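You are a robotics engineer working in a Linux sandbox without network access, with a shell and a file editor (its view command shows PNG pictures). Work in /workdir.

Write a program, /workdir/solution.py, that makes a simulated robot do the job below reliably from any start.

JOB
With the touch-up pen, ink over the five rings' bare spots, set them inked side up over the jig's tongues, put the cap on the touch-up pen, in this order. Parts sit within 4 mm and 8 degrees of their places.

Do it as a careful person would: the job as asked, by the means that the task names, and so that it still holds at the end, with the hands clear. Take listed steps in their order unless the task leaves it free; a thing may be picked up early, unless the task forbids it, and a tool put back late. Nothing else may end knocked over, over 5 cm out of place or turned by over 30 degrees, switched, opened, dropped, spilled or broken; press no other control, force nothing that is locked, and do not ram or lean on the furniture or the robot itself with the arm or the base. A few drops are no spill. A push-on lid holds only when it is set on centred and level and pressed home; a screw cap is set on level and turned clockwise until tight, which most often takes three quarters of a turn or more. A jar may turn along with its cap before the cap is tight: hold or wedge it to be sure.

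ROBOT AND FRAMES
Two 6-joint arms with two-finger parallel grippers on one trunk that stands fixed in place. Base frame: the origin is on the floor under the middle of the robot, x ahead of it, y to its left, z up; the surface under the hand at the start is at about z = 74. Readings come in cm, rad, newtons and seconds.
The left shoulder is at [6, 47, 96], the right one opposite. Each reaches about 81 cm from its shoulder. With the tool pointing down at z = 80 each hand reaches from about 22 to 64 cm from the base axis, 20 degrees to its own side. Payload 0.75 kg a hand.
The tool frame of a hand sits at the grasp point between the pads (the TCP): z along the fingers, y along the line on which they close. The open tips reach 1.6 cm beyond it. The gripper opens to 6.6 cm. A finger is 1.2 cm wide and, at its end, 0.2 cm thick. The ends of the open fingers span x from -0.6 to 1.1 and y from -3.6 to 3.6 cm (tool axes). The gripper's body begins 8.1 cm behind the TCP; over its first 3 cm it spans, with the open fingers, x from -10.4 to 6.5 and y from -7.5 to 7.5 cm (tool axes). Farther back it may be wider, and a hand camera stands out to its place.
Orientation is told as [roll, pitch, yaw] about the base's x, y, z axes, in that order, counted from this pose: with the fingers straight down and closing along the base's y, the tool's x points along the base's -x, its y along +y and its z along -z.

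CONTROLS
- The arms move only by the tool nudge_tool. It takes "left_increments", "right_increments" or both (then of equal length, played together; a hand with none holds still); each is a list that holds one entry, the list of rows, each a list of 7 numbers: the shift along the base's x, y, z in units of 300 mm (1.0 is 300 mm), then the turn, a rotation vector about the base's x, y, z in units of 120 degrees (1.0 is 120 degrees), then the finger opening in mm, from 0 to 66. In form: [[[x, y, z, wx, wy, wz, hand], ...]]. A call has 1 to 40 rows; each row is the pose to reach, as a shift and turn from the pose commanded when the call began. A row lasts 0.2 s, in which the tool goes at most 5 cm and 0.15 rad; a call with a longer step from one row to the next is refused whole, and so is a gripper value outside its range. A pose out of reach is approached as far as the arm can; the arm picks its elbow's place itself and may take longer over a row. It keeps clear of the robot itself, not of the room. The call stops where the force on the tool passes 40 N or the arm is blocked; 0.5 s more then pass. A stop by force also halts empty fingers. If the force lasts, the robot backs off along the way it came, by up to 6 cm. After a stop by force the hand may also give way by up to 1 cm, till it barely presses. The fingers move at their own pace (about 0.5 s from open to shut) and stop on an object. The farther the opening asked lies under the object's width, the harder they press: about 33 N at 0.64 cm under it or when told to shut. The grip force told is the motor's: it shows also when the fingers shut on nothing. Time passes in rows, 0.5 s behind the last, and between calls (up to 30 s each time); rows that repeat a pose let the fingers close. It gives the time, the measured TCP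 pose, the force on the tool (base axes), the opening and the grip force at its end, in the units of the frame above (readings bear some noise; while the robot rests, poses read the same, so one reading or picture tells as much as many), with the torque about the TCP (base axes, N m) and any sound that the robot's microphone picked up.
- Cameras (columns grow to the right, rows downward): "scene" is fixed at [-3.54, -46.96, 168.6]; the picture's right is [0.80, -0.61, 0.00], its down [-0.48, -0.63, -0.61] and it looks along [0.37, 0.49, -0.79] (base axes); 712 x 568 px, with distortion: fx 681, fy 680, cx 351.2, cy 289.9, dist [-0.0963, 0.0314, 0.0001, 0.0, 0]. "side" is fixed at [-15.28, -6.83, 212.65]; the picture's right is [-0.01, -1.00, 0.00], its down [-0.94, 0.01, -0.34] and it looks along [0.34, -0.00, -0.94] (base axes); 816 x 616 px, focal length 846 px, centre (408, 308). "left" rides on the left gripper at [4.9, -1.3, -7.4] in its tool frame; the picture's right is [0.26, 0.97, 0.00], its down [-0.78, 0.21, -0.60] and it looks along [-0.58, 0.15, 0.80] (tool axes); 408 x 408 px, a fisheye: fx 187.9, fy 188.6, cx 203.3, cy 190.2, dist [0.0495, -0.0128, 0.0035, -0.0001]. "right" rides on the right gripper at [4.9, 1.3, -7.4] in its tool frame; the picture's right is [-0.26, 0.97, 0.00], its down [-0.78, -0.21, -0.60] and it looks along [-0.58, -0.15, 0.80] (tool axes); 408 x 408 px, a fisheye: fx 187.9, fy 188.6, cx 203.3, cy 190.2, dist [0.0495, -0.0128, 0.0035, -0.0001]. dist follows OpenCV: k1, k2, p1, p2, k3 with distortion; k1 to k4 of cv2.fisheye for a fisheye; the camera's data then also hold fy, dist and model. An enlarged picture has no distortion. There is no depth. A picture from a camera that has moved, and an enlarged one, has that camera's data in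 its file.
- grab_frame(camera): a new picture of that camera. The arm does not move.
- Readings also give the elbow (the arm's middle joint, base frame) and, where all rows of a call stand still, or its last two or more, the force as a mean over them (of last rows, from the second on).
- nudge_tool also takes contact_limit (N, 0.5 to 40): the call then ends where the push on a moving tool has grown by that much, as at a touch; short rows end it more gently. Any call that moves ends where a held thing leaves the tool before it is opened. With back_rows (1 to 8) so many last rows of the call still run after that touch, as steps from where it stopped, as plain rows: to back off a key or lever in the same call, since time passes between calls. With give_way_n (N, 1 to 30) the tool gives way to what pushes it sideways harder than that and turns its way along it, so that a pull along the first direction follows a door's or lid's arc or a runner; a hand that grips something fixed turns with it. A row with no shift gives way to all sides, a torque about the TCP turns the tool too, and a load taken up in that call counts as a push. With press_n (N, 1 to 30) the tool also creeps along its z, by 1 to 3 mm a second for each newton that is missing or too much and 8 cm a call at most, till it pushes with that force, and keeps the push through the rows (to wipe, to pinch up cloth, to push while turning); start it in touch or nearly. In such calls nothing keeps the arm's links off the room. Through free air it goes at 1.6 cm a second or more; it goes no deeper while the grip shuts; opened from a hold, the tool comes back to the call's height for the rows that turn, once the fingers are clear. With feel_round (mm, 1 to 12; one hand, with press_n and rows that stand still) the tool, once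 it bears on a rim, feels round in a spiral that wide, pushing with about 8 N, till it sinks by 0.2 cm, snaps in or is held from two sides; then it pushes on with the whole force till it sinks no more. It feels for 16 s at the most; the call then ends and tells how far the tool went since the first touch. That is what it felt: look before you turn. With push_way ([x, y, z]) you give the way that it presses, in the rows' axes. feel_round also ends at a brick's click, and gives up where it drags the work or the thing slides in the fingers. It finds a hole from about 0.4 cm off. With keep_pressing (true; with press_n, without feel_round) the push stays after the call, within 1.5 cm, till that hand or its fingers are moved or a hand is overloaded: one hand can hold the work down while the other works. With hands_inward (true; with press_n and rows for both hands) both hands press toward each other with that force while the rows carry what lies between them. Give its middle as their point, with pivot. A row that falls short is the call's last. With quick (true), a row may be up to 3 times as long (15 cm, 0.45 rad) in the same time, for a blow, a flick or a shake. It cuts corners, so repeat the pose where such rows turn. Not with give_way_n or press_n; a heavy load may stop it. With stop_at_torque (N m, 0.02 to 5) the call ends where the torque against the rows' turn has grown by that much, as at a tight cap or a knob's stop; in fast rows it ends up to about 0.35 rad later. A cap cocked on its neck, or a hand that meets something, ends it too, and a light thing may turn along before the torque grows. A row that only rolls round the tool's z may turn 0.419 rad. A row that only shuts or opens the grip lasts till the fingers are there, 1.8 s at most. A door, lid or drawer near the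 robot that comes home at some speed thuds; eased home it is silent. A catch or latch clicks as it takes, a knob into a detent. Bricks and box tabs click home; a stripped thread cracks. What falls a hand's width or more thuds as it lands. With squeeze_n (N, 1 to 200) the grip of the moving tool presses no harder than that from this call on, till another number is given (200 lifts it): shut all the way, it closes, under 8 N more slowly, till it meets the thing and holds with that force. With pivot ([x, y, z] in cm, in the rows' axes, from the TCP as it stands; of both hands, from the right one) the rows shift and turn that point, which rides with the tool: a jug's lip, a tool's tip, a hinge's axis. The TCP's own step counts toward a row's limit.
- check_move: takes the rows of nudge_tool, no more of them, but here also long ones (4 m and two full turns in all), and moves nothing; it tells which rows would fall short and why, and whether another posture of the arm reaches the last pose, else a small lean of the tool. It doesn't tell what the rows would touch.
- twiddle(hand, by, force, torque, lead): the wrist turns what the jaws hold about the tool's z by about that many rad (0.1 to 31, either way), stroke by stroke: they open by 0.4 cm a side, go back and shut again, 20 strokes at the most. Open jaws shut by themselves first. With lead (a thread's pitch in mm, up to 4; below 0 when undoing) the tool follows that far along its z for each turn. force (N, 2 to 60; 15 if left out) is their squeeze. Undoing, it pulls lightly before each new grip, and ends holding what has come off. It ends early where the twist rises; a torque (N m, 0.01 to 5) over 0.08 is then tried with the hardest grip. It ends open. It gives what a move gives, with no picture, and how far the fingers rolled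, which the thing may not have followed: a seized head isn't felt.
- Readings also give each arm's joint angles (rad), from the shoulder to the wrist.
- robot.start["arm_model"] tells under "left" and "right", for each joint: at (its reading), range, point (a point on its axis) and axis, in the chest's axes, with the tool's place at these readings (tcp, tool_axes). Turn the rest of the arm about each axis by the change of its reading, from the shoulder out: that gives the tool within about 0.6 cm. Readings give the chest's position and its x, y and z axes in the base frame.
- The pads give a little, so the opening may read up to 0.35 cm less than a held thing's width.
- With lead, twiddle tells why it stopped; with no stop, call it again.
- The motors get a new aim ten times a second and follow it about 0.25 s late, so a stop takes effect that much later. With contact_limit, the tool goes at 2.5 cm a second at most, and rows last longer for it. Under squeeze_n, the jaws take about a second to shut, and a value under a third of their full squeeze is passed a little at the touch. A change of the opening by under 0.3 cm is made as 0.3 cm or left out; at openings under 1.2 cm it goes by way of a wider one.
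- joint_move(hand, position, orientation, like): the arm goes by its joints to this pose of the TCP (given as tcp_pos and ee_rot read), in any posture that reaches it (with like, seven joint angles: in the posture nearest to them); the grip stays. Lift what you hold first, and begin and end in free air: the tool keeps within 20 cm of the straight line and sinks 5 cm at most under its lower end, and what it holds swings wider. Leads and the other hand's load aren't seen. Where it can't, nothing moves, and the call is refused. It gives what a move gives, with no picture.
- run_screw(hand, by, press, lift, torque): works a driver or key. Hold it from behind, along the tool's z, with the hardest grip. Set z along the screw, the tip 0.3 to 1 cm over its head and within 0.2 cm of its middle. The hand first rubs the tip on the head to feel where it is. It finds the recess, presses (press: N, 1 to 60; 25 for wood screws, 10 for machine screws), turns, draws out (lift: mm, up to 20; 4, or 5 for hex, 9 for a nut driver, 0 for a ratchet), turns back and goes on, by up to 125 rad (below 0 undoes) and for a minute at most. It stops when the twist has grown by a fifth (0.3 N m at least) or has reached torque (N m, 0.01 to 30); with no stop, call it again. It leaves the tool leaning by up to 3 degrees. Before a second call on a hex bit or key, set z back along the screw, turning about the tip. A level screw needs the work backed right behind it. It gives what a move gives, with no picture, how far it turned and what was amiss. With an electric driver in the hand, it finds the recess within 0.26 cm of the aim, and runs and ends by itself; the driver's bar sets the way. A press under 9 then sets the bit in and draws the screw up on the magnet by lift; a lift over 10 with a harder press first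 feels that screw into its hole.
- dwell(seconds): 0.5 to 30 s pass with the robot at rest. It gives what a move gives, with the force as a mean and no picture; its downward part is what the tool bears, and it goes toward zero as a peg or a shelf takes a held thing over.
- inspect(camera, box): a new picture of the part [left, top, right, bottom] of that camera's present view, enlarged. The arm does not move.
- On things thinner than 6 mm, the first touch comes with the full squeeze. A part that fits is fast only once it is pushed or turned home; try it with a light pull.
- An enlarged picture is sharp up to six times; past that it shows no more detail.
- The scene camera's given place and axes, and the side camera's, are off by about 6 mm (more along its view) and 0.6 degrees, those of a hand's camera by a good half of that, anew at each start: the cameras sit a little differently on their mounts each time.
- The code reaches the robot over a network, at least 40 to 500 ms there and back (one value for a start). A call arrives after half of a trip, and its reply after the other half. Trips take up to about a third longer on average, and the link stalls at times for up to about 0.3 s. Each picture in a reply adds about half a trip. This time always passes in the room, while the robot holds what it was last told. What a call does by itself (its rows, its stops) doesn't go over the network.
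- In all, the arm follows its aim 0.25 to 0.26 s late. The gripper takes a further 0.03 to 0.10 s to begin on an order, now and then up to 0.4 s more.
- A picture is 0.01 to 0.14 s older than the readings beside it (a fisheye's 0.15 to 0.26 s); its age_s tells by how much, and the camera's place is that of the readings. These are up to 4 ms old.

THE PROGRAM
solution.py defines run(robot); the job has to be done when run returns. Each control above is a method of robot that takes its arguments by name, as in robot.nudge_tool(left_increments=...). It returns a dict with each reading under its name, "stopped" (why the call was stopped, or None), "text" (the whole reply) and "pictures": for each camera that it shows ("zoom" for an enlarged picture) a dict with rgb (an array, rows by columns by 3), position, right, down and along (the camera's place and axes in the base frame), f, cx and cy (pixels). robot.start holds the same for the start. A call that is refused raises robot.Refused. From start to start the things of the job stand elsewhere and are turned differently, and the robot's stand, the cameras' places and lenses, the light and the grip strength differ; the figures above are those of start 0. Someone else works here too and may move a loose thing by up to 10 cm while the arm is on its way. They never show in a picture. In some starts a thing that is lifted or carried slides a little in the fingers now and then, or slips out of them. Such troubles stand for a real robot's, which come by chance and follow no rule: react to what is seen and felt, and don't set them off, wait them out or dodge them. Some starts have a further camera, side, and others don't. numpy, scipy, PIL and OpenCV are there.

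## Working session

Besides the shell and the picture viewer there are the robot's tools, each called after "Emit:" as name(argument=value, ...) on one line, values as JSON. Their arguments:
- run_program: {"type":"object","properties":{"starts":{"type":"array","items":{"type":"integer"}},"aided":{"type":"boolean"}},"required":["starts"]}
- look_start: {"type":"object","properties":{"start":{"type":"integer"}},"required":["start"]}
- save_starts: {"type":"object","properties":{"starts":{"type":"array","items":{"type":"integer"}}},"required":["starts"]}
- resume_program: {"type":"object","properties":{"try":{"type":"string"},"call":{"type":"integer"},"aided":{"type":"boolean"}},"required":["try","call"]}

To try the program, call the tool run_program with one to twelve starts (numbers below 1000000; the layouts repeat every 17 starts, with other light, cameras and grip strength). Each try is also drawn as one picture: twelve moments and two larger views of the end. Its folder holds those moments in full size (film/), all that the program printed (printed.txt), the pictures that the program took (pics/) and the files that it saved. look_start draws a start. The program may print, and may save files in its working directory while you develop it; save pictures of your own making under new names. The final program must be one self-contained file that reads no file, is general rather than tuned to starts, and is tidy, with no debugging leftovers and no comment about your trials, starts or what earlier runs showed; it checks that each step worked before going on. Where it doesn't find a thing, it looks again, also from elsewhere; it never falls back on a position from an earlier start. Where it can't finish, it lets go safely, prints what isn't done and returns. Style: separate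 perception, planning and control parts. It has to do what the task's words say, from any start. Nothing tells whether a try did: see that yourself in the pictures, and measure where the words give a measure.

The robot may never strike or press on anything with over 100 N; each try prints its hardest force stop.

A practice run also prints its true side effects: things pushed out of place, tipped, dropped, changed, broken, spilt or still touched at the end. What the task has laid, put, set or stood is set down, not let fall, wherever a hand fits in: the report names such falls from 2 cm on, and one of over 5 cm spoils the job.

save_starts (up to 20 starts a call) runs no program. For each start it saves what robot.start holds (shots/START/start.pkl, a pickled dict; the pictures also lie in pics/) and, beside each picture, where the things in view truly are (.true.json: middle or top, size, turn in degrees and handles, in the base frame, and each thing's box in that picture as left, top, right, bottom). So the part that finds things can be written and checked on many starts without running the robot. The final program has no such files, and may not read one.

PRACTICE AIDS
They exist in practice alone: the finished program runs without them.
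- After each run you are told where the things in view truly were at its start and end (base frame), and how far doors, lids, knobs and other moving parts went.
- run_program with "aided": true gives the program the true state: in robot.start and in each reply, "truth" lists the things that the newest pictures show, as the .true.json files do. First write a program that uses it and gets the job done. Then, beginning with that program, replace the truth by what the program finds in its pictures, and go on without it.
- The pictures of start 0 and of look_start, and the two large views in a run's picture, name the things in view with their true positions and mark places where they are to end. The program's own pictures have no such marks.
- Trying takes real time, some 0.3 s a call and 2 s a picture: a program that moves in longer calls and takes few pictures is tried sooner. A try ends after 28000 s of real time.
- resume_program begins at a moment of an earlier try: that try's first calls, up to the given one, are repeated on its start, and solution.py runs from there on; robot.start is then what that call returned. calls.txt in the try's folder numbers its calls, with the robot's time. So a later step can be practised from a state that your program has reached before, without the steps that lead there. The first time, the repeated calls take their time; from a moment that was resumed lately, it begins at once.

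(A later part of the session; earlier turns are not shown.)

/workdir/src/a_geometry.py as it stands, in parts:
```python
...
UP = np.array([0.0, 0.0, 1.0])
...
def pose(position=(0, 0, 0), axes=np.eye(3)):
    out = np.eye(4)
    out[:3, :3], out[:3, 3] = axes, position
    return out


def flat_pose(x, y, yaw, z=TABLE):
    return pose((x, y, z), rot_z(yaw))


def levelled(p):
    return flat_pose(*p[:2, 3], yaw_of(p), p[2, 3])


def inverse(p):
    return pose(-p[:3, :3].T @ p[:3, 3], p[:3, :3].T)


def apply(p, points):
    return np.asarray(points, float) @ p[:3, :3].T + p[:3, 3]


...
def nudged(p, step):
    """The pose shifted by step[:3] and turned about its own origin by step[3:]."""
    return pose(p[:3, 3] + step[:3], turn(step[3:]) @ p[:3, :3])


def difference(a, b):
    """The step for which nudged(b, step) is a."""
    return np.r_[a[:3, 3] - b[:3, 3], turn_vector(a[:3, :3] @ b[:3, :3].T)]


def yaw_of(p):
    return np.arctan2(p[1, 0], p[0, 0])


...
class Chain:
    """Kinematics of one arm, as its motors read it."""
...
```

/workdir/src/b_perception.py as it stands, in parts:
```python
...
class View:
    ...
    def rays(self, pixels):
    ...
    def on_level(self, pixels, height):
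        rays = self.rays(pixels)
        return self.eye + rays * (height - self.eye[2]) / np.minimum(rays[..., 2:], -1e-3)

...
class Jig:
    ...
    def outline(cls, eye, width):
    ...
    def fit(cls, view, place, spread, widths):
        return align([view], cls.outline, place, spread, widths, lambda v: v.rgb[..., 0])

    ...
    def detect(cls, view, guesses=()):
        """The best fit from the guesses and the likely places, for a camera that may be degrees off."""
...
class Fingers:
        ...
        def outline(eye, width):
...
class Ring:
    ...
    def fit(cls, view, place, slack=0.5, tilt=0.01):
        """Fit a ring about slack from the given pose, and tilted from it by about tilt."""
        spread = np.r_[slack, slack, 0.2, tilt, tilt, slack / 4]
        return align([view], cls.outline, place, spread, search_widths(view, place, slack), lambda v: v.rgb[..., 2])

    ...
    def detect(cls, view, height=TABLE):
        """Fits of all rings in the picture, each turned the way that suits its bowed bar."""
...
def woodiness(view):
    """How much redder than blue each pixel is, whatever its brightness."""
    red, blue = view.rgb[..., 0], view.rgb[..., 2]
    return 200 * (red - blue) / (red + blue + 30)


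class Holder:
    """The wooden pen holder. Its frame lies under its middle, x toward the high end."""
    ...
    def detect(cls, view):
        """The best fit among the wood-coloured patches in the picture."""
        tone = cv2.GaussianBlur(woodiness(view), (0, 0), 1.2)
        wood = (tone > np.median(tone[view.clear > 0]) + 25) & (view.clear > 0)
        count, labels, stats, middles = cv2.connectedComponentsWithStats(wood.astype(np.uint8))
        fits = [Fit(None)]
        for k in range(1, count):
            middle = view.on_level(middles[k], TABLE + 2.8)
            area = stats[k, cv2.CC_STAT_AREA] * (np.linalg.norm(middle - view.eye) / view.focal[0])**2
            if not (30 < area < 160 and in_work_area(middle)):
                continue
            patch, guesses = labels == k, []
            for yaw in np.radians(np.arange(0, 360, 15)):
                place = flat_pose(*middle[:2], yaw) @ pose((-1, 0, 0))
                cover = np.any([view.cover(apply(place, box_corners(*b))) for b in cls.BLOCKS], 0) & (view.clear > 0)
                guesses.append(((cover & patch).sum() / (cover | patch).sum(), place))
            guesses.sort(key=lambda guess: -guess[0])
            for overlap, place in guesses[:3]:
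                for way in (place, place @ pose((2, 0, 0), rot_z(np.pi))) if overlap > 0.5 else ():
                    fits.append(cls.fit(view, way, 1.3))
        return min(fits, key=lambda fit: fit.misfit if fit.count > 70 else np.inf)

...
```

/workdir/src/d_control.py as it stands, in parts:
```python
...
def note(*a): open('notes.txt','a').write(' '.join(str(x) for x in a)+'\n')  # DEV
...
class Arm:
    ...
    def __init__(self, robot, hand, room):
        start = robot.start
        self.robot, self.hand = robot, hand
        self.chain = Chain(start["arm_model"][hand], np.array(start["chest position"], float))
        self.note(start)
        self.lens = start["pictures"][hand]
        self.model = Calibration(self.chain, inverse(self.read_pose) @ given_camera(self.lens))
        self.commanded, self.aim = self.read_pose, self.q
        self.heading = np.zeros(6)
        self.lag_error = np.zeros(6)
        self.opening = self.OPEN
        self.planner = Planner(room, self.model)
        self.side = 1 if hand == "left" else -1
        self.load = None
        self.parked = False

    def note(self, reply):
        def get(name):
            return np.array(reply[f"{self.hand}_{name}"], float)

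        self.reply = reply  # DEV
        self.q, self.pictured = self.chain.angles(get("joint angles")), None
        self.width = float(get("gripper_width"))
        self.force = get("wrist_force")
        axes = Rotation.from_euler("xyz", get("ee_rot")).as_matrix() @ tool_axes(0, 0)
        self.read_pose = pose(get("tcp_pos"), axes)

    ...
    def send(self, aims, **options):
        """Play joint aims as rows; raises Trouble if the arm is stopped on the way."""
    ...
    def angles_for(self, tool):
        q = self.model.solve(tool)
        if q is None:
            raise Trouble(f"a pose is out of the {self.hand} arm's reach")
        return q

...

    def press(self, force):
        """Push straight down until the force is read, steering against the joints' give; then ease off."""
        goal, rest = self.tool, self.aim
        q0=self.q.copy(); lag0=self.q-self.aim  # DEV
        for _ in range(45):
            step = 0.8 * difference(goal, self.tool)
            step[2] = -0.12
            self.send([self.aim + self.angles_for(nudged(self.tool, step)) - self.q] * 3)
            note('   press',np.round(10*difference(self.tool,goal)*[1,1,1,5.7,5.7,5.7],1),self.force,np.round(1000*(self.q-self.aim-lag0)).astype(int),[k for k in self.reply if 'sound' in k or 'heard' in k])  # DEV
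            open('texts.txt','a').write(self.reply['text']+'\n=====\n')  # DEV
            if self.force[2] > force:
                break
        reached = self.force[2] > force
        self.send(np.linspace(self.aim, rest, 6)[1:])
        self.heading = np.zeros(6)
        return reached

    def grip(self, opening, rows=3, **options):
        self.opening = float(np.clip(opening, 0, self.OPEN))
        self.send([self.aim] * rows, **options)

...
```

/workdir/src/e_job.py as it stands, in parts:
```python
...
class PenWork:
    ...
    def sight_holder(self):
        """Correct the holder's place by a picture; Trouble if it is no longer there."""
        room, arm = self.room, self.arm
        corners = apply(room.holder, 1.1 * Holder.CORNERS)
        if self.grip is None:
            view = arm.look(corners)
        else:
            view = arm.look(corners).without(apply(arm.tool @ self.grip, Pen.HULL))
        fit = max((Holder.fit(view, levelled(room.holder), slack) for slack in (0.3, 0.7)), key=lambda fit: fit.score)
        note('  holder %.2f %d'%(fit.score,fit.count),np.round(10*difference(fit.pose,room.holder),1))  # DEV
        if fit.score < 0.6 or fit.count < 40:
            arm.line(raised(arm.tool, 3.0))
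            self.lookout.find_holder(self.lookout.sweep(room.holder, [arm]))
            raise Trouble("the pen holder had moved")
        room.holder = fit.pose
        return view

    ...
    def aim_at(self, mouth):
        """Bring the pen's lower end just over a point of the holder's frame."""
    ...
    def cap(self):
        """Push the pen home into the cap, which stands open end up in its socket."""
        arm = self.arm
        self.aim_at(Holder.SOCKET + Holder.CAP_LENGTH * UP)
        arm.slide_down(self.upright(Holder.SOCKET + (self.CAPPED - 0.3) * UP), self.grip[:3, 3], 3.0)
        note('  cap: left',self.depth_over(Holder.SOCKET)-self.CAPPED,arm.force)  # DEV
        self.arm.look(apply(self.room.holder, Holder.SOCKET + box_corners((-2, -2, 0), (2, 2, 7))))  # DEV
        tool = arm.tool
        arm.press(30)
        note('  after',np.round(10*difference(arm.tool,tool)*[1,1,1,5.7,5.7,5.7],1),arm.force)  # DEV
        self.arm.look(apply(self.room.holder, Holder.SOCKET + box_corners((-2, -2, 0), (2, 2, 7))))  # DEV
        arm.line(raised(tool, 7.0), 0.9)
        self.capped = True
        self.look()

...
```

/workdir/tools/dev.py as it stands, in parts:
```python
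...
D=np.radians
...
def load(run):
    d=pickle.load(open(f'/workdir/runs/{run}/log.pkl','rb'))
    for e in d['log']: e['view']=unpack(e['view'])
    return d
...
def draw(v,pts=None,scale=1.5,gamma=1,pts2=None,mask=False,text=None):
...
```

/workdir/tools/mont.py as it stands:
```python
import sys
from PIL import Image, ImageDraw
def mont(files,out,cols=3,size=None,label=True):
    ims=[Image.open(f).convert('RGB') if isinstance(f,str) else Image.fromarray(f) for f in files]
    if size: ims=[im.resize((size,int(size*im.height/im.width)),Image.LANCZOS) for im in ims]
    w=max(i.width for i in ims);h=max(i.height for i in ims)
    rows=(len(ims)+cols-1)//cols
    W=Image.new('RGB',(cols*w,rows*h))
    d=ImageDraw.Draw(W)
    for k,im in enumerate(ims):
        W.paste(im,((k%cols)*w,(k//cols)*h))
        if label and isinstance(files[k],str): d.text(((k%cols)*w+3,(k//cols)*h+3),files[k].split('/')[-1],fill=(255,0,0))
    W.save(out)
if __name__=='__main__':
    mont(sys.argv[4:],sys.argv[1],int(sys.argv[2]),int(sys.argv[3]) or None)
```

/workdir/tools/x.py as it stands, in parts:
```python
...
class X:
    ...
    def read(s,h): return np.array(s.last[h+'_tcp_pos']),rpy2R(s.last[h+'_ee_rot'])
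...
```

```bash
cd /workdir; cat tools/dev.py tools/exp.py tools/show.py; ls runs | tail -12; cat runs/030_start0/notes.txt; cat runs/030_start0/printed.txt; cat runs/030_start0/calls.txt | tail -50
```

```text
"""dev helpers on top of src"""
import sys,pickle; sys.path[:0]=['/workdir/src','/workdir/tools']
from e_job import *
import d_control
from PIL import Image
np.set_printoptions(precision=2,suppress=True,linewidth=170)
D=np.radians
LOG=[]
def keep(v,tag,**kw):
    LOG.append(dict(tag=tag,view=pack(v),**kw)); return v
def pack(v):
    d=dict(v.__dict__); d['rgb']=v.rgb.astype(np.uint8); d.pop('grey'); return d
def unpack(d):
    v=View.__new__(View); v.__dict__.update(d); v.__dict__.pop('eye',None); v.mount=inverse(v.tool)@v.camera; v.rgb=d['rgb'].astype(np.float32); v.grey=v.rgb.mean(2); return v
def save(**kw): pickle.dump(dict(log=LOG,**kw),open('log.pkl','wb'))
def load(run):
    d=pickle.load(open(f'/workdir/runs/{run}/log.pkl','rb'))
    for e in d['log']: e['view']=unpack(e['view'])
    return d
def truth(r,name): return [t for t in r['truth'] if t['name']==name]
def draw(v,pts=None,scale=1.5,gamma=1,pts2=None,mask=False,text=None):
    im=np.clip(255*(v.rgb/255)**gamma,0,255).astype(np.uint8)
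    if mask: im[v.clear==0]=im[v.clear==0]*[1,.5,.5]+[0,0,60]
    im=cv2.resize(im,None,fx=scale,fy=scale,interpolation=cv2.INTER_CUBIC)
    for P,c in((pts,(255,0,0)),(pts2,(0,255,0))):
        if P is not None and len(P):
            for u in np.clip(v.project(np.atleast_2d(P)),-999,999): cv2.circle(im,(int(u[0]*scale*16-8),int(u[1]*scale*16-8)),14,c,-1,cv2.LINE_AA,4)
    if text: cv2.putText(im,text,(4,14),0,.45,(255,0,255),1,cv2.LINE_AA)
    return im
def cube(c,h): return np.array(c)+np.array(list(itertools.product((-1,1),repeat=3)))*h
def aim_cam(arm,eye,yaw,tilt):
    T=pose((0,0,0),tool_axes(yaw,tilt)); return shifted(T,np.array(eye)-(T@arm.model.mount)[:3,3])
def calibrate(arm,jig):
    s=1 if arm.hand=='left' else -1
    for yaw,tilt,back,h,dy in ((20,10,16,28,4),(55,20,16,26,8),(-10,20,16,24,10),(10,35,14,20,6),(35,5,8,26,10),(85,12,8,25,12),(-30,10,10,28,14),(45,35,12,17,0),(20,15,10,18,12),(60,25,14,20,-4)):
        yaw=-s*D(yaw); c=jig[:3,3]+[0,s*dy,0]
        for k in range(14):
            T=aim_cam(arm,c-np.array([np.cos(yaw),np.sin(yaw),0])*back+[-k*.5,s*k*1.5,h],yaw,D(tilt)); q=arm.model.solve(T)
            if q is not None and q[2]>.55 and q[4]>.35 and T[0,3]<jig[0,3]+2: break
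        else: print('no view'); continue
        arm.glide([q],hold=1); v=keep(arm.look(),'cal',hand=arm.hand)
        first=len(arm.model.sightings)<3
        f=Jig.fit(v,jig,np.r_[[3]*3,[.1]*3] if first else np.r_[[.4]*3,[.015]*3],(20,14,10,6,4,2.5,2) if first else (8,4,2.5,2))
        if f.score>.7: arm.model.learn_jig(arm.q,f.pose,f.covariance)
def dump_arms(*arms,name='arms.pkl',**kw):
    out=[]
    for a in arms: d=dict(a.__dict__); d.pop('robot'); d.pop('reply',None); out.append(d)
    pickle.dump((out,kw),open(name,'wb'))
def load_arms(robot,run):
    out,kw=pickle.load(open(f'/workdir/runs/{run}/arms.pkl','rb')); A=[]
    for d in out: a=Arm.__new__(Arm); a.__dict__.update(d); a.robot=robot; A.append(a)
    return A,kw
def triangulate(obs):
    A=np.zeros((3,3));b=np.zeros(3)
    for v,uv in obs:
        r=v.rays(np.array(uv,float)); M=np.eye(3)-np.outer(r,r); A+=M; b+=M@v.eye
    X=np.linalg.solve(A,b); return X,[np.round(v.project(X)-uv,1) for v,uv in obs]

import traceback,time,builtins
NOTES=[]
def note(*a):
    open('notes.txt','a').write(' '.join(str(x) for x in a)+'\n')
_look=Arm.look
def look(self,*a,**k):
    v=_look(self,*a,**k); f=sys._getframe(1); names=[]
    while f and len(names)<3: names.append(f.f_code.co_name); f=f.f_back
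    keep(v,'/'.join(names[::-1]),hand=self.hand,truth=self.last_truth,t=self.reply.get('time_s')); return v
Arm.look=look
def dump_job(job,name='job.pkl'):
    rs=[(a.robot,a.reply) for a in job.arms]
    for a in job.arms: a.robot=None; a.reply={}
    pickle.dump(job,open(name,'wb'))
    for a,r in zip(job.arms,rs): a.robot,a.reply=r
def load_job(robot,run,name='job.pkl'):
    job=pickle.load(open(f'/workdir/runs/{run}/{name}','rb'))
    for a in job.arms:
        a.robot=robot; a.pictured=None
        if a.lag_error.ndim==2: a.lag_error=a.lag_error.mean(0)
    return job
def ring_truth(ts): return [flat_pose(*t['centre'][:2],D(t['yaw']+90))@pose((-.2,0,0)) for t in ts if t['name']=='coated ring']

from mont import mont
IMS=[]
def trace(self,v,ring,area):
    g=np.stack(np.meshgrid(np.linspace(-.5,.5,80),np.linspace(.5,-.5,80),[0]),-1)[:,:,0]+ring.spot
    im=np.clip(v.warp(v.rgb,apply(ring.pose,g))*1.3,0,255).astype(np.uint8)
    cv2.putText(im,'%d %.1f'%(ring.tongue,100*area),(2,10),0,.35,(255,0,255),1,cv2.LINE_AA); IMS.append(im)
    note('ring',ring.tongue,'area %.2f'%(100*area),'t',self.arm.reply['time_s'])
PenWork.trace=trace
def runner(go):
    def run(robot):
        try: go(robot)
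        finally:
            save(start=robot.start)
            if IMS: mont(IMS,'m.png',12)
    return run
from dev import *
@runner
def run(robot):
    job=load_job(robot,'025_start0','survey.pkl'); room=job.room; pen=job.pen
    for a in job.arms: a.reply={}
    pen.take((12,20,30),[Holder.HOLE,Holder.SOCKET+1.0*UP]); dump_job(job,'pen2.pkl'); note('taken',pen.arm.reply['time_s'],np.degrees(Pen.lean(pen.grip)),pen.grip[:3,3])
    pen.cap(); dump_job(job,'capped.pkl'); note('capped',pen.arm.reply['time_s'])
    pen.put_back()
    pen.arm.look(apply(room.holder,1.1*Holder.CORNERS))
import sys; sys.path.insert(0,'/workdir/tools')
from dev import *
L=load(sys.argv[1])['log'][int(sys.argv[2]):][:int(sys.argv[3])]
mont([draw(e['view'],scale=300/e['view'].rgb.shape[0],gamma=.8,text=e['tag'][-28:]) for e in L],'/tmp/m.png',4)
019_start0
020_start0
021_start0
022_start0
023_start0
024_start0
025_start0
026_start0
027_start0
028_start0
029_start0
030_start0
  holder 0.95 95 [ 0.1  0.6 -0.7 -0.1  0.  -0. ]
  holder 0.86 60 [ 0.5  0.8  0.2  0.  -0.   0. ]
taken 146.8 10.742754112788676 [ 1.84 -0.    8.11]
  holder 0.99 114 [-1.4 -1.9 -1.2  0.   0.  -0.2]
  holder 0.97 112 [ 0.7  0.7  1.3  0.  -0.   0. ]
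     slide [ 0.9 -1.1 32.9] [-2.8 -1.3  1.3]
     slide [ 1.5  1.  30.4] [-3.4 -0.8  0.8]
     slide [-2.5  0.5 27.2] [0.8 0.1 1.2]
     slide [-2.8 -2.  22.7] [-0.5 -0.3 -0.2]
     slide [ 2.1  0.3 21.3] [ 0.  -0.2  1.3]
     slide [ 1.   0.5 18.2] [-0.6 -0.3  0.7]
     slide [ 0.3  0.1 15.7] [1.3 1.1 1.3]
     slide [-0.8 -1.2 12.1] [1.2 0.9 1.6]
     slide [-1.6 -1.1  7.7] [-2.8 -1.7  1. ]
     slide [1.2 0.9 6.1] [ 0.1 -0.1  2. ]
     slide [0.5 0.6 4.6] [0.2 0.1 5.3]
  cap: left 0.16275354775258855 [0.2 0.1 5.3]
   press [ 0.9  0.5  0.2  0.1 -0.2 -0. ] [ 0.5 -0.5  8.2] [ 0 -3 -1  0 -1  0] []
   press [ 0.6  0.4 -0.6 -0.  -0.2 -0. ] [-1.  -0.7 10.3] [ 1 -3 -2 -3 -2  3] ['heard']
   press [ 0.3  0.2 -1.1 -0.  -0.2 -0. ] [-0.1  0.6 12.4] [ 2 -5 -1 -5 -3  6] []
   press [ 0.2  0.4 -1.1  0.  -0.2  0.1] [-0.7 -0.5 14.7] [ 3 -8 -1 -6 -3  5] []
   press [ 0.8  0.4 -1.   0.1 -0.3  0.1] [-2.9 -1.9 14. ] [  2 -11  -1  -6  -5   3] []
   press [ 0.8  0.4 -1.   0.1 -0.3  0.1] [-1.4  0.2 16.4] [  2 -13  -1  -6  -7   2] []
   press [ 0.8  0.4 -1.   0.2 -0.3 -0. ] [-1.3 -0.2 16.1] [  2 -16  -1  -6  -9   2] []
   press [ 0.8  0.5 -1.   0.3 -0.2  0.1] [ 0.  -0.7 17.9] [  0 -19  -1   1 -12  -7] []
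   press [ 0.8  0.4 -1.   0.2 -0.3 -0. ] [ 0.3  0.4 19. ] [  1 -21  -1   0 -14  -5] []
   press [ 0.8  0.4 -1.   0.2 -0.3 -0. ] [-0.5  0.1 19.5] [  1 -24  -1   0 -16  -5] []
   press [ 0.4  0.1 -0.7 -0.  -0.1  0. ] [-0.3 -0.4 17.4] [  1 -27  -4  -1 -11  -5] []
   press [ 0.1 -0.1 -1.6 -0.1  0.   0. ] [-1.6 -1.1 19.3] [  1 -27  -5  -2  -8  -5] []
   press [ 0.5  0.1 -1.5 -0.  -0.1  0. ] [-1.  -0.8 23. ] [  1 -29  -7  -3  -5  -5] []
   press [ 1.2  0.5 -1.3  0.1 -0.3  0. ] [-0.1 -0.3 23.9] [  1 -31  -9  -4  -6  -5] []
   press [ 1.1  0.3 -1.8  0.1 -0.4 -0.3] [ 0.3 -0.4 26.3] [  2 -32  -9  -9 -10   5] []
   press [ 0.8  0.8 -1.8  0.1 -0.3  0.1] [ 1.1  0.8 27.1] [  3 -35  -9  -9 -12   3] []
   press [ 0.7  0.9 -1.8  0.1 -0.3  0.2] [ 1.1 -0.1 26.8] [  3 -37 -10  -9 -14   1] []
   press [ 0.8  0.8 -1.8  0.2 -0.3 -0.2] [ 1.3  0.2 27.1] [  4 -39 -10 -10 -16   7] []
   press [ 0.5  0.6 -1.8  0.4 -0.  -0.1] [ 0.1 -0.8 27.7] [  2 -42 -11  -1 -16   0] []
   press [-0.9 -0.6 -2.5  0.1  0.3 -0.2] [-0.2  0.4 27.5] [  0 -44  -9   3 -11  -1] []
   press [-0.7 -0.9 -2.6 -0.2  0.1  0.2] [ 0.2 -0.1 29.6] [  1 -48  -9  -1  -5  -2] []
   press [-0.4 -0.7 -2.5 -0.2 -0.   0.2] [-2.8 -0.2 29.4] [  1 -52  -8  -3  -2  -4] []
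   press [ 1.6  0.7 -3.2  0.2 -0.5 -0. ] [-0.1  0.6 29. ] [  1 -52  -7  -4 -12  -2] []
   press [ 1.7  1.2 -3.1  0.4 -0.6  0. ] [ 0.  -1.4 28.8] [  1 -55  -7  -2 -20  -4] []
   press [ 0.5  0.5 -4.2  0.2 -0.2  0. ] [-0.6 -0.5 29.3] [  1 -55  -7   0 -21  -6] []
   press [-1.1 -0.3 -5.7 -0.1  0.3  0. ] [-1.4 -0.9 27.9] [  1 -55  -7   1 -14  -7] []
   press [-1.6 -0.9 -8.2 -0.4  0.6  0.1] [-2.5 -1.  29.9] [  1 -52  -9   1  -5  -9] []
   press [ 0.8  0.4 -8.9  0.1 -0.  -0.2] [-1.4 -0.4 29.1] [  1 -51 -11   0  -7  -5] []
   press [ 1.2  0.7 -9.6  0.1 -0.1 -0.2] [ 0.4  0.2 29.1] [  1 -50 -15   0  -7  -2] []
   press [  1.1   0.6 -10.2   0.2  -0.2  -0.2] [ 0.9  1.2 28.8] [  1 -51 -15   0 -10   0] []
   press [  0.9  -0.  -10.6  -0.1  -0.4   0.1] [ 1.5  0.6 27.4] [  2 -53 -15  -7 -13   3] []
   press [  0.9  -0.  -10.6  -0.1  -0.4   0.1] [ 1.1  0.4 28.9] [  3 -56 -15 -13 -14   6] []
   press [ -0.8   0.1 -12.9   0.    0.3  -0.2] [-0.1 -1.2 29.2] [  2 -53 -15  -8 -11   7] []
   press [ -1.5  -0.6 -14.8  -0.    0.6   0.3] [-0.9 -1.  29.1] [  0 -52 -15   0  -4  -7] []
   press [  0.7   0.2 -15.9   0.3  -0.1  -0. ] [-0.1  0.8 29.5] [ -1 -52 -15   4 -10 -10] []
   press [  0.8  -0.1 -17.    0.2  -0.2  -0.1] [ 1.3  1.  29.7] [ -3 -52 -13   6 -15 -12] []
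   press [  0.4  -0.3 -17.5  -0.1  -0.4  -0.1] [ 0.5  0.6 29. ] [ -1 -55 -11  -2 -19  -4] []
   press [  0.1  -0.5 -17.6  -0.1  -0.3  -0.1] [ 1.8 -0.3 33.3] [ -1 -59  -9  -8 -19   2] []
  after [ -6.5  -3.6 -17.5  -1.2   2.   -0. ] [ 1.2  0.9 -1.6]
capped 220.7
  holder 0.29 28 [-1.4 -3.1 -1.4 -0.1  0.  -0.2]
Traceback (most recent call last):
  File "/workdir/tools/dev.py", line 92, in run
    try: go(robot)
         ~~^^^^^^^
  File "/workdir/tools/exp.py", line 8, in run
    pen.put_back()
    ~~~~~~~~~~~~^^
  File "/workdir/src/e_job.py", line 272, in put_back
    self.aim_at(Holder.HOLE * (1, 1, 0) + Holder.HIGH * UP)
    ~~~~~~~~~~~^^^^^^^^^^^^^^^^^^^^^^^^^^^^^^^^^^^^^^^^^^^^
  File "/workdir/src/e_job.py", line 261, in aim_at
    self.sight_holder()
    ~~~~~~~~~~~~~~~~~^^
  File "/workdir/src/e_job.py", line 213, in sight_holder
    self.lookout.find_holder(self.lookout.sweep(room.holder, [arm]))
    ~~~~~~~~~~~~~~~~~~~~~~~~^^^^^^^^^^^^^^^^^^^^^^^^^^^^^^^^^^^^^^^^
  File "/workdir/src/e_job.py", line 129, in find_holder
    raise Trouble("the pen holder was not found")
d_control.Trouble: the pen holder was not found
113 192.0 s nudge_tool
114 193.3 s nudge_tool
115 194.5 s nudge_tool
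116 195.8 s nudge_tool
117 197.0 s nudge_tool
118 198.2 s nudge_tool
119 199.5 s nudge_tool
120 200.7 s nudge_tool
121 201.9 s nudge_tool
122 203.2 s nudge_tool
123 204.4 s nudge_tool
124 205.6 s nudge_tool
125 206.8 s nudge_tool
126 208.1 s nudge_tool
127 209.3 s nudge_tool
128 210.6 s nudge_tool
129 211.8 s nudge_tool
130 213.0 s nudge_tool
131 214.2 s nudge_tool
132 215.5 s nudge_tool
133 217.1 s nudge_tool
134 217.2 s inspect
135 220.7 s nudge_tool
136 220.9 s inspect
137 222.8 s nudge_tool
138 222.9 s inspect
139 223.1 s inspect
140 224.7 s nudge_tool
141 226.7 s nudge_tool
142 226.8 s grab_frame
143 228.6 s nudge_tool
144 228.7 s inspect
145 230.8 s nudge_tool
146 230.9 s grab_frame
147 233.4 s nudge_tool
148 233.5 s grab_frame
149 236.0 s nudge_tool
150 236.1 s inspect
151 238.8 s nudge_tool
152 238.9 s grab_frame
153 241.1 s nudge_tool
154 241.2 s grab_frame
155 244.1 s nudge_tool
156 244.2 s inspect
157 247.5 s nudge_tool
158 247.6 s grab_frame
159 250.8 s nudge_tool
160 251.0 s grab_frame
161 253.3 s nudge_tool
162 253.4 s grab_frame
```

```bash
cd /workdir; grep -n -i -B1 -A1 "heard" runs/030_start0/texts.txt | head -20; ls runs/030_start0 runs/030_start0/film; python tools/show.py 030_start0 3 12
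```

```text
45-chest axes: [[1.0, 0.0, 0.0002], [0.0, 1.0, -0.0001], [-0.0002, 0.0001, 1.0]]
46:heard: snap
47-=====
runs/030_start0:
calls.txt
capped.pkl
film
film.png
log.pkl
notes.txt
pen2.pkl
pics
printed.txt
solution.py
texts.txt

runs/030_start0/film:
00_128s.png
01_137s.png
02_147s.png
03_163s.png
04_172s.png
05_182s.png
06_192s.png
07_203s.png
08_214s.png
09_239s.png
10_253s.png
11_254s.png
```

View /workdir/runs/030_start0/film.png

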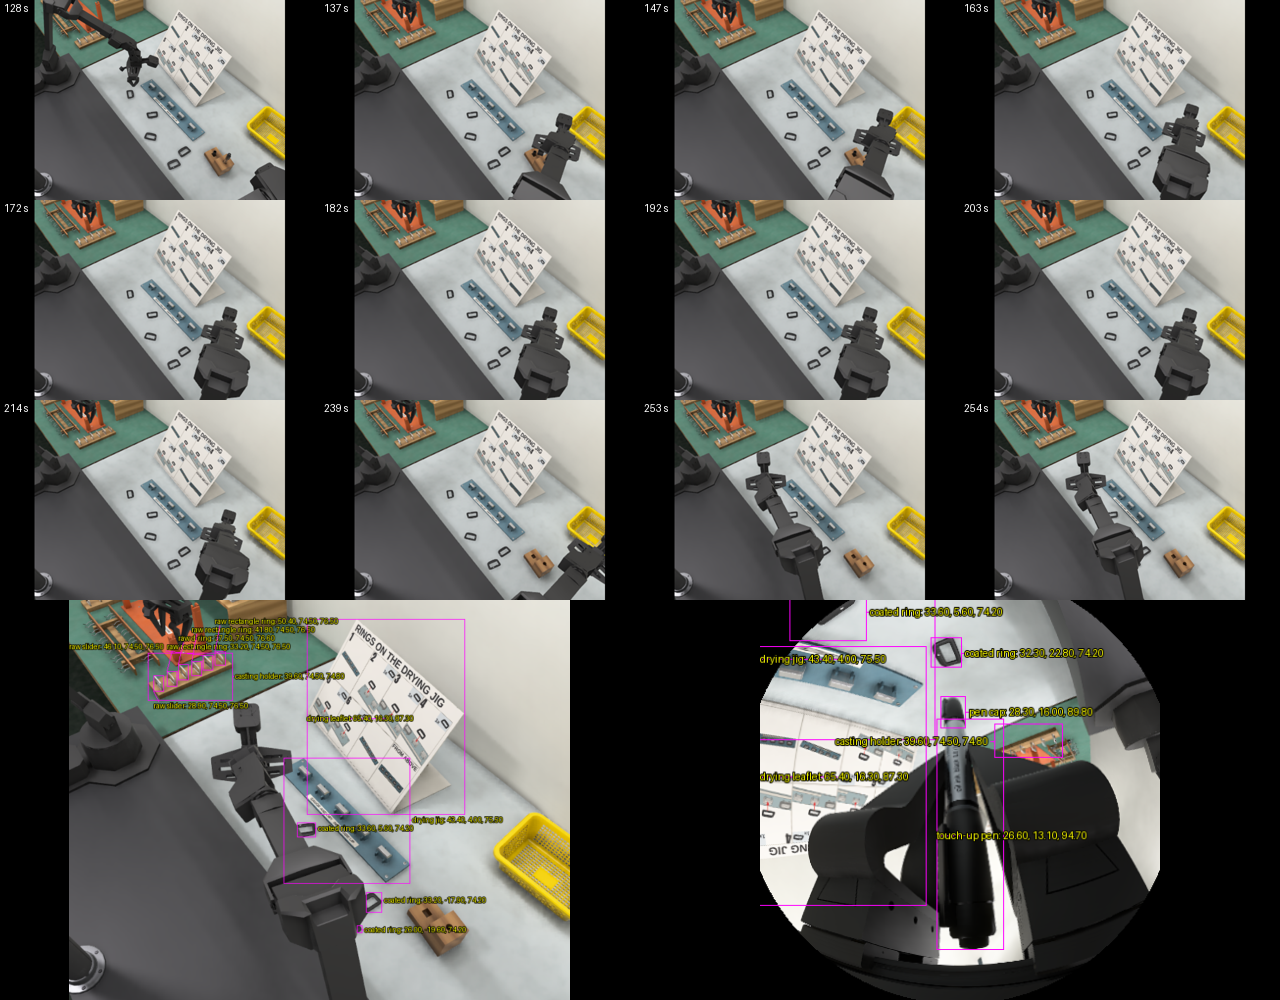

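View /tmp/m.png

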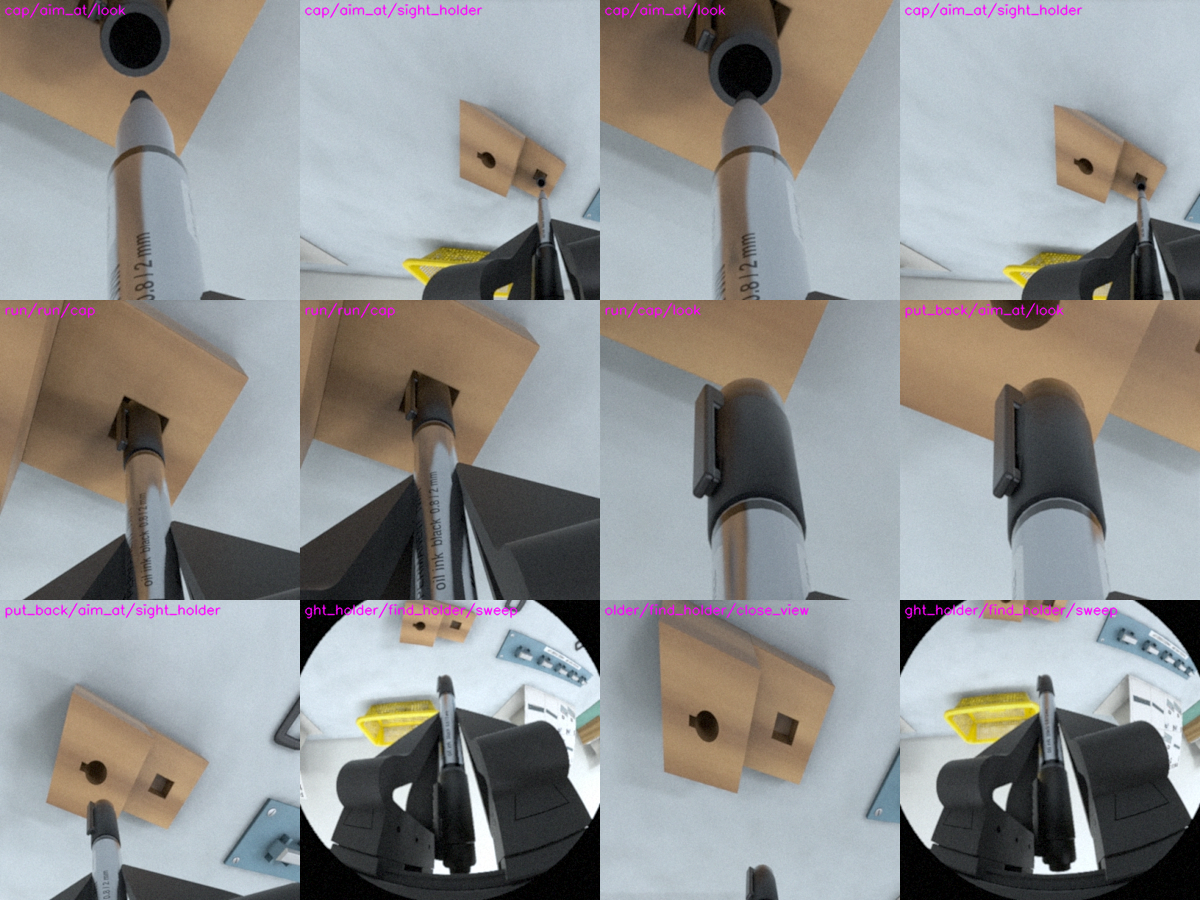

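```bash
cd /workdir; cat > /tmp/t.py <<'E'
import sys; sys.path.insert(0,'/workdir/tools')
from dev import *
L=load('030_start0')['log']
job=pickle.load(open('runs/030_start0/capped.pkl','rb'))
H=job.room.holder; print(H[:3,3],np.degrees(yaw_of(H)))
ims=[]
for k,e in enumerate(L):
    if k>=11 and ('holder' in e['tag']):
        v=e['view']; f=Holder.detect(v)
        print(k,e['tag'],f.score,f.count,f.misfit,None if f.pose is None else (f.pose[:3,3],np.degrees(yaw_of(f.pose))))
        if k in(11,13):
            P=f.pose if f.pose is not None else H
            ims.append(draw(v,apply(P,Holder.outline(apply(inverse(P),v.eye),2).points),scale=1.2,pts2=apply(H,Holder.outline(apply(inverse(H),v.eye),2).points)))
            ims.append(cv2.resize(np.dstack([np.clip(woodiness(v)*2+80,0,255).astype(np.uint8)]*3),None,fx=1.2,fy=1.2))
mont(ims,'/tmp/m.png',2)
E
python /tmp/t.py
```

```text
[ 41.39 -29.86  73.97] -101.46929115588945
11 put_back/aim_at/sight_holder 0.8672566371681416 98 0.4413477055021204 (array([ 40.8 , -30.27,  74.02]), np.float64(-97.7273709266456))
12 sight_holder/find_holder/sweep 1.0 91 0.22934593557434102 (array([ 40.89, -30.32,  73.8 ]), np.float64(-98.11497529743102))
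13 sight_holder/find_holder/close_view 0.0 0 inf None
14 sight_holder/find_holder/sweep 0.0 0 inf None
15 sight_holder/find_holder/sweep 0.9765625 125 0.31192655506528927 (array([ 41.05, -30.32,  73.6 ]), np.float64(-97.9086975835684))
16 sight_holder/find_holder/close_view 0.0 0 inf None
17 sight_holder/find_holder/sweep 0.0 0 inf None
18 sight_holder/find_holder/sweep 1.0 72 0.22407579451133067 (array([ 41.05, -30.15,  73.7 ]), np.float64(-97.91851520831203))
19 sight_holder/find_holder/close_view 0.0 0 inf None
20 sight_holder/find_holder/sweep 0.0 0 inf None
21 sight_holder/find_holder/sweep 0.0 0 inf None
22 sight_holder/find_holder/sweep 0.0 0 inf None
```

```bash
cd /workdir; cat > /tmp/t.py <<'E'
import sys; sys.path.insert(0,'/workdir/tools')
from dev import *
L=load('030_start0')['log']
cls=Holder
for k in (11,13,16,19):
    view=L[k]['view']
    tone = cv2.GaussianBlur(woodiness(view), (0, 0), 1.2)
    print(k,np.median(tone[view.clear>0]),np.percentile(tone,[5,25,50,75,95]),view.clear.mean(),view.rgb.shape)
    wood = (tone > np.median(tone[view.clear > 0]) + 25) & (view.clear > 0)
    count, labels, stats, middles = cv2.connectedComponentsWithStats(wood.astype(np.uint8))
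    for j in range(1,count):
        middle = view.on_level(middles[j], TABLE + 2.8)
        area = stats[j, cv2.CC_STAT_AREA] * (np.linalg.norm(middle - view.eye) / view.focal[0])**2
        if area>5: print('  ',middle,area,view.eye)
    f=Holder.fit(view,flat_pose(41,-30.3,D(-98)),1.3); print(f.score,f.count,f.misfit)
E
python /tmp/t.py
```

```text
11 -11.689091 [-17.19 -12.26 -11.74 -10.62  48.99] 0.7967248173779315 (408, 408, 3)
   [ 40.42 -31.32  76.8 ] 111.34572467573595 [ 35.56 -34.68  98.21]
0.8584070796460177 97 0.4414473402528762
13 -11.363964 [-12.61 -11.96 -11.39  20.82  49.59] 0.9680471453287197 (408, 408, 3)
   [ 40.22 -31.47  76.8 ] 253.76534547843414 [ 33.3  -33.63 101.66]
1.0 105 0.25885399085159316
16 -11.359183 [-12.57 -11.93 -11.38  22.16  49.63] 0.96817930603614 (408, 408, 3)
   [ 40.29 -31.35  76.8 ] 258.684435621029 [ 33.56 -33.68 101.59]
1.0 97 0.2723619237259103
19 -11.366016 [-12.59 -11.95 -11.39  22.45  49.67] 0.9669357939254133 (408, 408, 3)
   [ 40.32 -31.42  76.8 ] 257.3763263151704 [ 33.58 -33.49 101.43]
1.0 101 0.28182369287399284
```

```bash
cd /workdir; ls shots | head -50 | tr '\n' ' '; python - <<'E'
import json,glob,numpy as np
for s in sorted(glob.glob('shots/*'),key=lambda p:int(p.split('/')[1])):
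    T={}
    for f in glob.glob(s+'/pics/*.true.json'):
        d=json.load(open(f)); d=d if isinstance(d,list) else d.get('things',d)
        for t in d: T[t['name']]=t
    if s.endswith('/0'): print({k:v for k,v in T.items() if 'pen' in k})
    h=[v for k,v in T.items() if 'holder' in k and 'casting' not in k][0]
    c,p=T.get('pen cap'),T.get('touch-up pen')
    print(s.split('/')[1],h['centre'],h['yaw'],'cap',c and (c['yaw'],c['size']),'pen',p and p['yaw'])
E
```

```text
0 1 10 11 12 13 14 15 16 2 3 4 5 6 7 8 9 {'touch-up pen': {'name': 'touch-up pen', 'centre': [40.3, -33.3, 81.7], 'size': [1.6, 1.3, 14.1], 'yaw': -101.0, 'tilt': 178, 'foot_top_z': [74.6, 88.7], 'box': [4, 118, 35, 138]}, 'pen holder': {'name': 'pen holder', 'centre': [41.1, -30.1, 77.3], 'size': [11.0, 6.0, 6.6], 'yaw': -101.0, 'tilt': 0, 'foot_top_z': [74.0, 80.6], 'box': [19, 90, 80, 146]}, 'pen cap': {'name': 'pen cap', 'centre': [41.6, -27.2, 76.5], 'size': [1.6, 1.3, 4.1], 'yaw': -101.0, 'tilt': 180, 'foot_top_z': [74.5, 78.6], 'box': [53, 119, 65, 130]}}
0 [41.1, -30.1, 77.3] -101.0 cap (-101.0, [1.6, 1.3, 4.1]) pen -101.0
1 [29.8, -11.4, 77.3] -74.0 cap (-74.0, [1.6, 1.3, 4.1]) pen -74.0
2 [45.8, -15.6, 77.3] -72.0 cap (-72.0, [1.6, 1.3, 4.1]) pen -72.0
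3 [46.1, -21.3, 77.3] -71.0 cap (-71.0, [1.6, 1.3, 4.1]) pen -71.0
4 [47.7, -14.6, 77.3] -88.0 cap (-88.0, [1.6, 1.3, 4.1]) pen -88.0
5 [33.2, -19.2, 77.3] -74.0 cap (-74.0, [1.6, 1.3, 4.1]) pen -74.0
6 [47.7, -24.0, 77.3] -65.0 cap (-65.0, [1.6, 1.3, 4.1]) pen -65.0
7 [48.2, -20.0, 77.3] -56.0 cap (-56.0, [1.6, 1.3, 4.1]) pen -56.0
8 [26.0, -15.3, 77.3] -90.0 cap (-90.0, [1.6, 1.3, 4.1]) pen -90.0
9 [51.1, -25.9, 77.3] -83.0 cap (-83.0, [1.6, 1.3, 4.1]) pen -83.0
10 [41.8, -21.9, 77.3] -81.0 cap (-81.0, [1.6, 1.3, 4.1]) pen -81.0
11 [36.2, -3.4, 77.3] -60.0 cap (-60.0, [1.6, 1.3, 4.1]) pen -60.0
12 [30.9, -17.3, 77.3] -63.0 cap (-63.0, [1.6, 1.3, 4.1]) pen -63.0
13 [48.6, -5.0, 77.3] -73.0 cap (-73.0, [1.6, 1.3, 4.1]) pen -73.0
14 [39.1, -14.8, 77.3] -108.0 cap (-108.0, [1.6, 1.3, 4.1]) pen -108.0
15 [37.8, -30.3, 77.3] -90.0 cap (-90.0, [1.6, 1.3, 4.1]) pen -90.0
16 [47.0, -28.7, 77.3] -67.0 cap (-67.0, [1.6, 1.3, 4.1]) pen -67.0
```

```bash
cd /workdir; python - <<'E'
import re
def sub(path,a,b):
    s=open(path).read(); assert s.count(a)==1,(path,a,s.count(a)); open(path,'w').write(s.replace(a,b))
sub('src/b_perception.py','''            area = stats[k, cv2.CC_STAT_AREA] * (np.linalg.norm(middle - view.eye) / view.focal[0])**2
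''','''            ray, across, down = view.rays(middles[k] + np.array([(0, 0), (1, 0), (0, 1)]))
            area = stats[k, cv2.CC_STAT_AREA] * abs(np.cross(across, down) @ ray) * np.sum((middle - view.eye)**2)
''')
sub('src/b_perception.py','if not (30 < area < 160 and','if not (25 < area < 170 and')
s=open('src/d_control.py').read()
a=s.index('    def press(self, force):'); b=s.index('    def grip(self')
s=s[:a]+'''    def press(self, force):
        """Push straight down until something snaps in or the force is read; then ease off.

        It steers against the joints' give.
        """
        goal, rest = self.tool, self.aim
        for _ in range(30):
            snapped = "snap" in self.heard
            step = 0.8 * difference(goal, self.tool)
            step[2] = -0.12
            self.send([self.aim + self.angles_for(nudged(self.tool, step)) - self.q] * 3)
            note('   press',np.round(10*difference(self.tool,goal)*[1,1,1,5.7,5.7,5.7],1),self.force,self.heard)  # DEV
            if snapped or self.force[2] > force:
                break
        self.send(np.linspace(self.aim, rest, 6)[1:])

'''+s[b:]
open('src/d_control.py','w').write(s)
sub('src/d_control.py','''        self.chain = Chain(start["arm_model"][hand], np.array(start["chest position"], float))
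''','''        self.chain = Chain(start["arm_model"][hand], np.array(start["chest position"], float))
        self.heard = ""
''')
sub('src/d_control.py','''        self.force = get("wrist_force")
''','''        self.force = get("wrist_force")
        self.heard += str(reply.get("heard", ""))
''')
sub('src/e_job.py','''        tool = arm.tool
        arm.press(30)''','''        tool = arm.tool
        arm.press(24)''')
sub('src/e_job.py','''        self.aim_at(Holder.SOCKET + Holder.CAP_LENGTH * UP)
''','''        self.aim_at(Holder.SOCKET + Holder.CAP_LENGTH * UP)
        arm.heard = ""
''')
sub('src/e_job.py','''        fit = max((Holder.fit(view, levelled(room.holder), slack) for slack in (0.3, 0.7)), key=lambda fit: fit.score)
''','''        fit = max((Holder.fit(view, levelled(room.holder), slack) for slack in (0.3, 0.7, 1.4)), key=lambda fit: fit.score)
''')
sub('tools/dev.py',"a.robot=robot; a.pictured=None","a.robot=robot; a.pictured=None; a.heard=''")
E
python /tmp/t.py >/dev/null; cat > /tmp/t2.py <<'E'
import sys; sys.path.insert(0,'/workdir/tools')
from dev import *
L=load('030_start0')['log']
for k in (11,12,13,15,16,18,19):
    f=Holder.detect(L[k]['view']); print(k,round(f.score,2),f.count,f.pose[:3,3])
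E
python /tmp/t2.py
```

```text
11 0.87 98 [ 40.8  -30.27  74.02]
12 1.0 91 [ 40.89 -30.32  73.8 ]
13 1.0 105 [ 40.81 -30.35  74.03]
15 0.98 125 [ 41.05 -30.32  73.6 ]
16 1.0 97 [ 40.82 -30.26  74.05]
18 1.0 72 [ 41.05 -30.15  73.7 ]
19 1.0 101 [ 40.87 -30.3   74.09]
```

Emit:
resume_program(try="025_start0", call=58, aided=true)

```text
start 0: the program crashed; ended at 182 s after 49 calls; force stops 0; side effects: tu pen is still touched; picture: runs/031_start0/film.png
truly, at the start (base frame, cm): touch-up pen middle [40.3, -33.3, 81.7], turned -101.0 degrees; drying jig middle [43.4, 4.0, 75.5], turned -90.0 degrees; coated ring middle [32.3, 22.8, 74.2], turned -115.0 degrees; coated ring middle [33.2, -17.9, 74.2], turned -4.0 degrees; coated ring middle [33.6, 5.6, 74.2], turned 152.0 degrees; coated ring middle [26.1, -3.3, 74.2], turned -51.0 degrees; coated ring middle [26.0, -19.6, 74.2], turned -13.0 degrees; pen holder middle [41.1, -30.1, 77.3], turned -101.0 degrees; pen cap middle [41.6, -27.2, 76.5], turned -101.0 degrees; ring bundle middle [39.6, -64.0, 76.1], turned -75.0 degrees
truly, at the end (base frame, cm): touch-up pen middle [40.5, -33.3, 89.8], turned -104.0 degrees; drying jig middle [43.4, 4.0, 75.5], turned -90.0 degrees; coated ring middle [32.3, 22.8, 74.2], turned -115.0 degrees; coated ring middle [33.2, -17.9, 74.2], turned -4.0 degrees; coated ring middle [33.6, 5.6, 74.2], turned 152.0 degrees; coated ring middle [26.1, -3.3, 74.2], turned -51.0 degrees; coated ring middle [26.0, -19.6, 74.2], turned -13.0 degrees; pen cap middle [40.3, -33.4, 83.9], turned -102.0 degrees; pen holder middle [41.0, -30.2, 77.3], turned -101.0 degrees; lot basket middle [69.6, -38.0, 77.5], turned -86.0 degrees; ring bundle middle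 [39.6, -64.0, 76.1], turned -75.0 degrees; raw slider middle [28.9, 74.5, 76.5], turned -90.0 degrees; raw rectangle ring middle [33.2, 74.5, 76.5], turned -90.0 degrees; raw d-ring middle [37.5, 74.5, 76.6], turned -90.0 degrees; raw rectangle ring middle [41.8, 74.5, 76.5], turned -90.0 degrees; casting holder middle [39.6, 74.5, 74.8], turned -90.0 degrees
truly, parts that move: tray left inner wall turns from 90 (shut) to 0 (open) degrees: 0 at the start, 0 to 0 on the way, 0 at the end; tray left wall top turns from 90 (shut) to 0 (open) degrees: 0 at the start, 0 to 0 on the way, 0 at the end; tray left front ear turns from 90 (shut) to 0 (open) degrees: 0 at the start, 0 to 0 on the way, 0 at the end; tray left outer wall turns from 90 (shut) to 0 (open) degrees: 0 at the start, 0 to 0 on the way, 0 at the end
Traceback (most recent call last):
  File "/workdir/tools/dev.py", line 92, in run
    try: go(robot)
         ~~^^^^^^^
  File "/workdir/tools/exp.py", line 8, in run
    pen.put_back()
    ~~~~~~~~~~~~^^
  File "/workdir/src/e_job.py", line 278, in put_back
    raise Trouble("the pen did not go into its hole")
d_control.Trouble: the pen did not go into its hole
```

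```bash
cd /workdir; cat runs/031_start0/notes.txt | tail -32; python tools/show.py 031_start0 7 8
```

```text
  holder 0.90 89 [-0.   0.7 -0.9 -0.   0.  -0. ]
  holder 0.88 59 [-0.   0.4  0.2  0.  -0.   0.1]
taken 147.6 10.950923565743302 [ 1.77 -0.01  8.  ]
  holder 0.99 115 [-0.1 -0.2  0.1  0.  -0.  -0.1]
  holder 0.97 112 [ 0.1 -0.4 -0.3 -0.   0.   0. ]
     slide [ 0.5  0.4 34.8] [0.4 0.5 1.2]
     slide [ 0.1  0.2 32.3] [1.  0.7 0.4]
     slide [-1.1 -0.  29.2] [-0.1  0.4  0.7]
     slide [-1.1 -1.3 26. ] [0.6 0.3 0.7]
     slide [-2.2 -0.2 22. ] [-1.7 -0.5  0. ]
     slide [ 2.6  1.4 19.9] [1.1 0.4 0.3]
     slide [ 0.2  1.7 16.8] [-0.1  0.3  1.2]
     slide [-0.1 -0.6 13.7] [0.1 0.4 1.3]
     slide [ 0.  -1.  10.9] [ 1.4 -0.1  0.3]
     slide [-0.5 -0.1  8.3] [ 1.7 -0.5  2.3]
     slide [0.6 2.  6.5] [-3.3 -2.   0.7]
     slide [1.1 1.5 4.3] [0.2 0.6 6.7]
     slide [1.3 1.4 4.1] [-1.8 -0.8  8.4]
  cap: left 0.11036259321587849 [-1.8 -0.8  8.4]
   press [ 0.7 -0.5  0.3  0.  -0.1 -0.1] [-2.2 -1.1 10.3] snap
   press [ 1.1 -0.4  0.3  0.1 -0.2 -0.1] [-2.  -0.1 12.1] snap
  after [ 0.9 -0.5 -0.5  0.  -0.1 -0.1] [-1.3  0.2 11.7]
capped 171.7
  holder 0.88 84 [ 1.   0.8 -0.3  0.   0.   0. ]
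  holder 0.88 78 [-1.  -0.2  0.3 -0.   0.   0. ]
     slide [ 0.9  0.3 64.9] [ 0.8 -0.1  0.4]
     slide [ 0.4  0.1 62.1] [0.1 1.4 1.3]
     slide [ 0.9  0.  61.3] [-1.1 -0.2 10.4]
  put back: left 5.828255771477169 [-1.1 -0.2 10.4]
```

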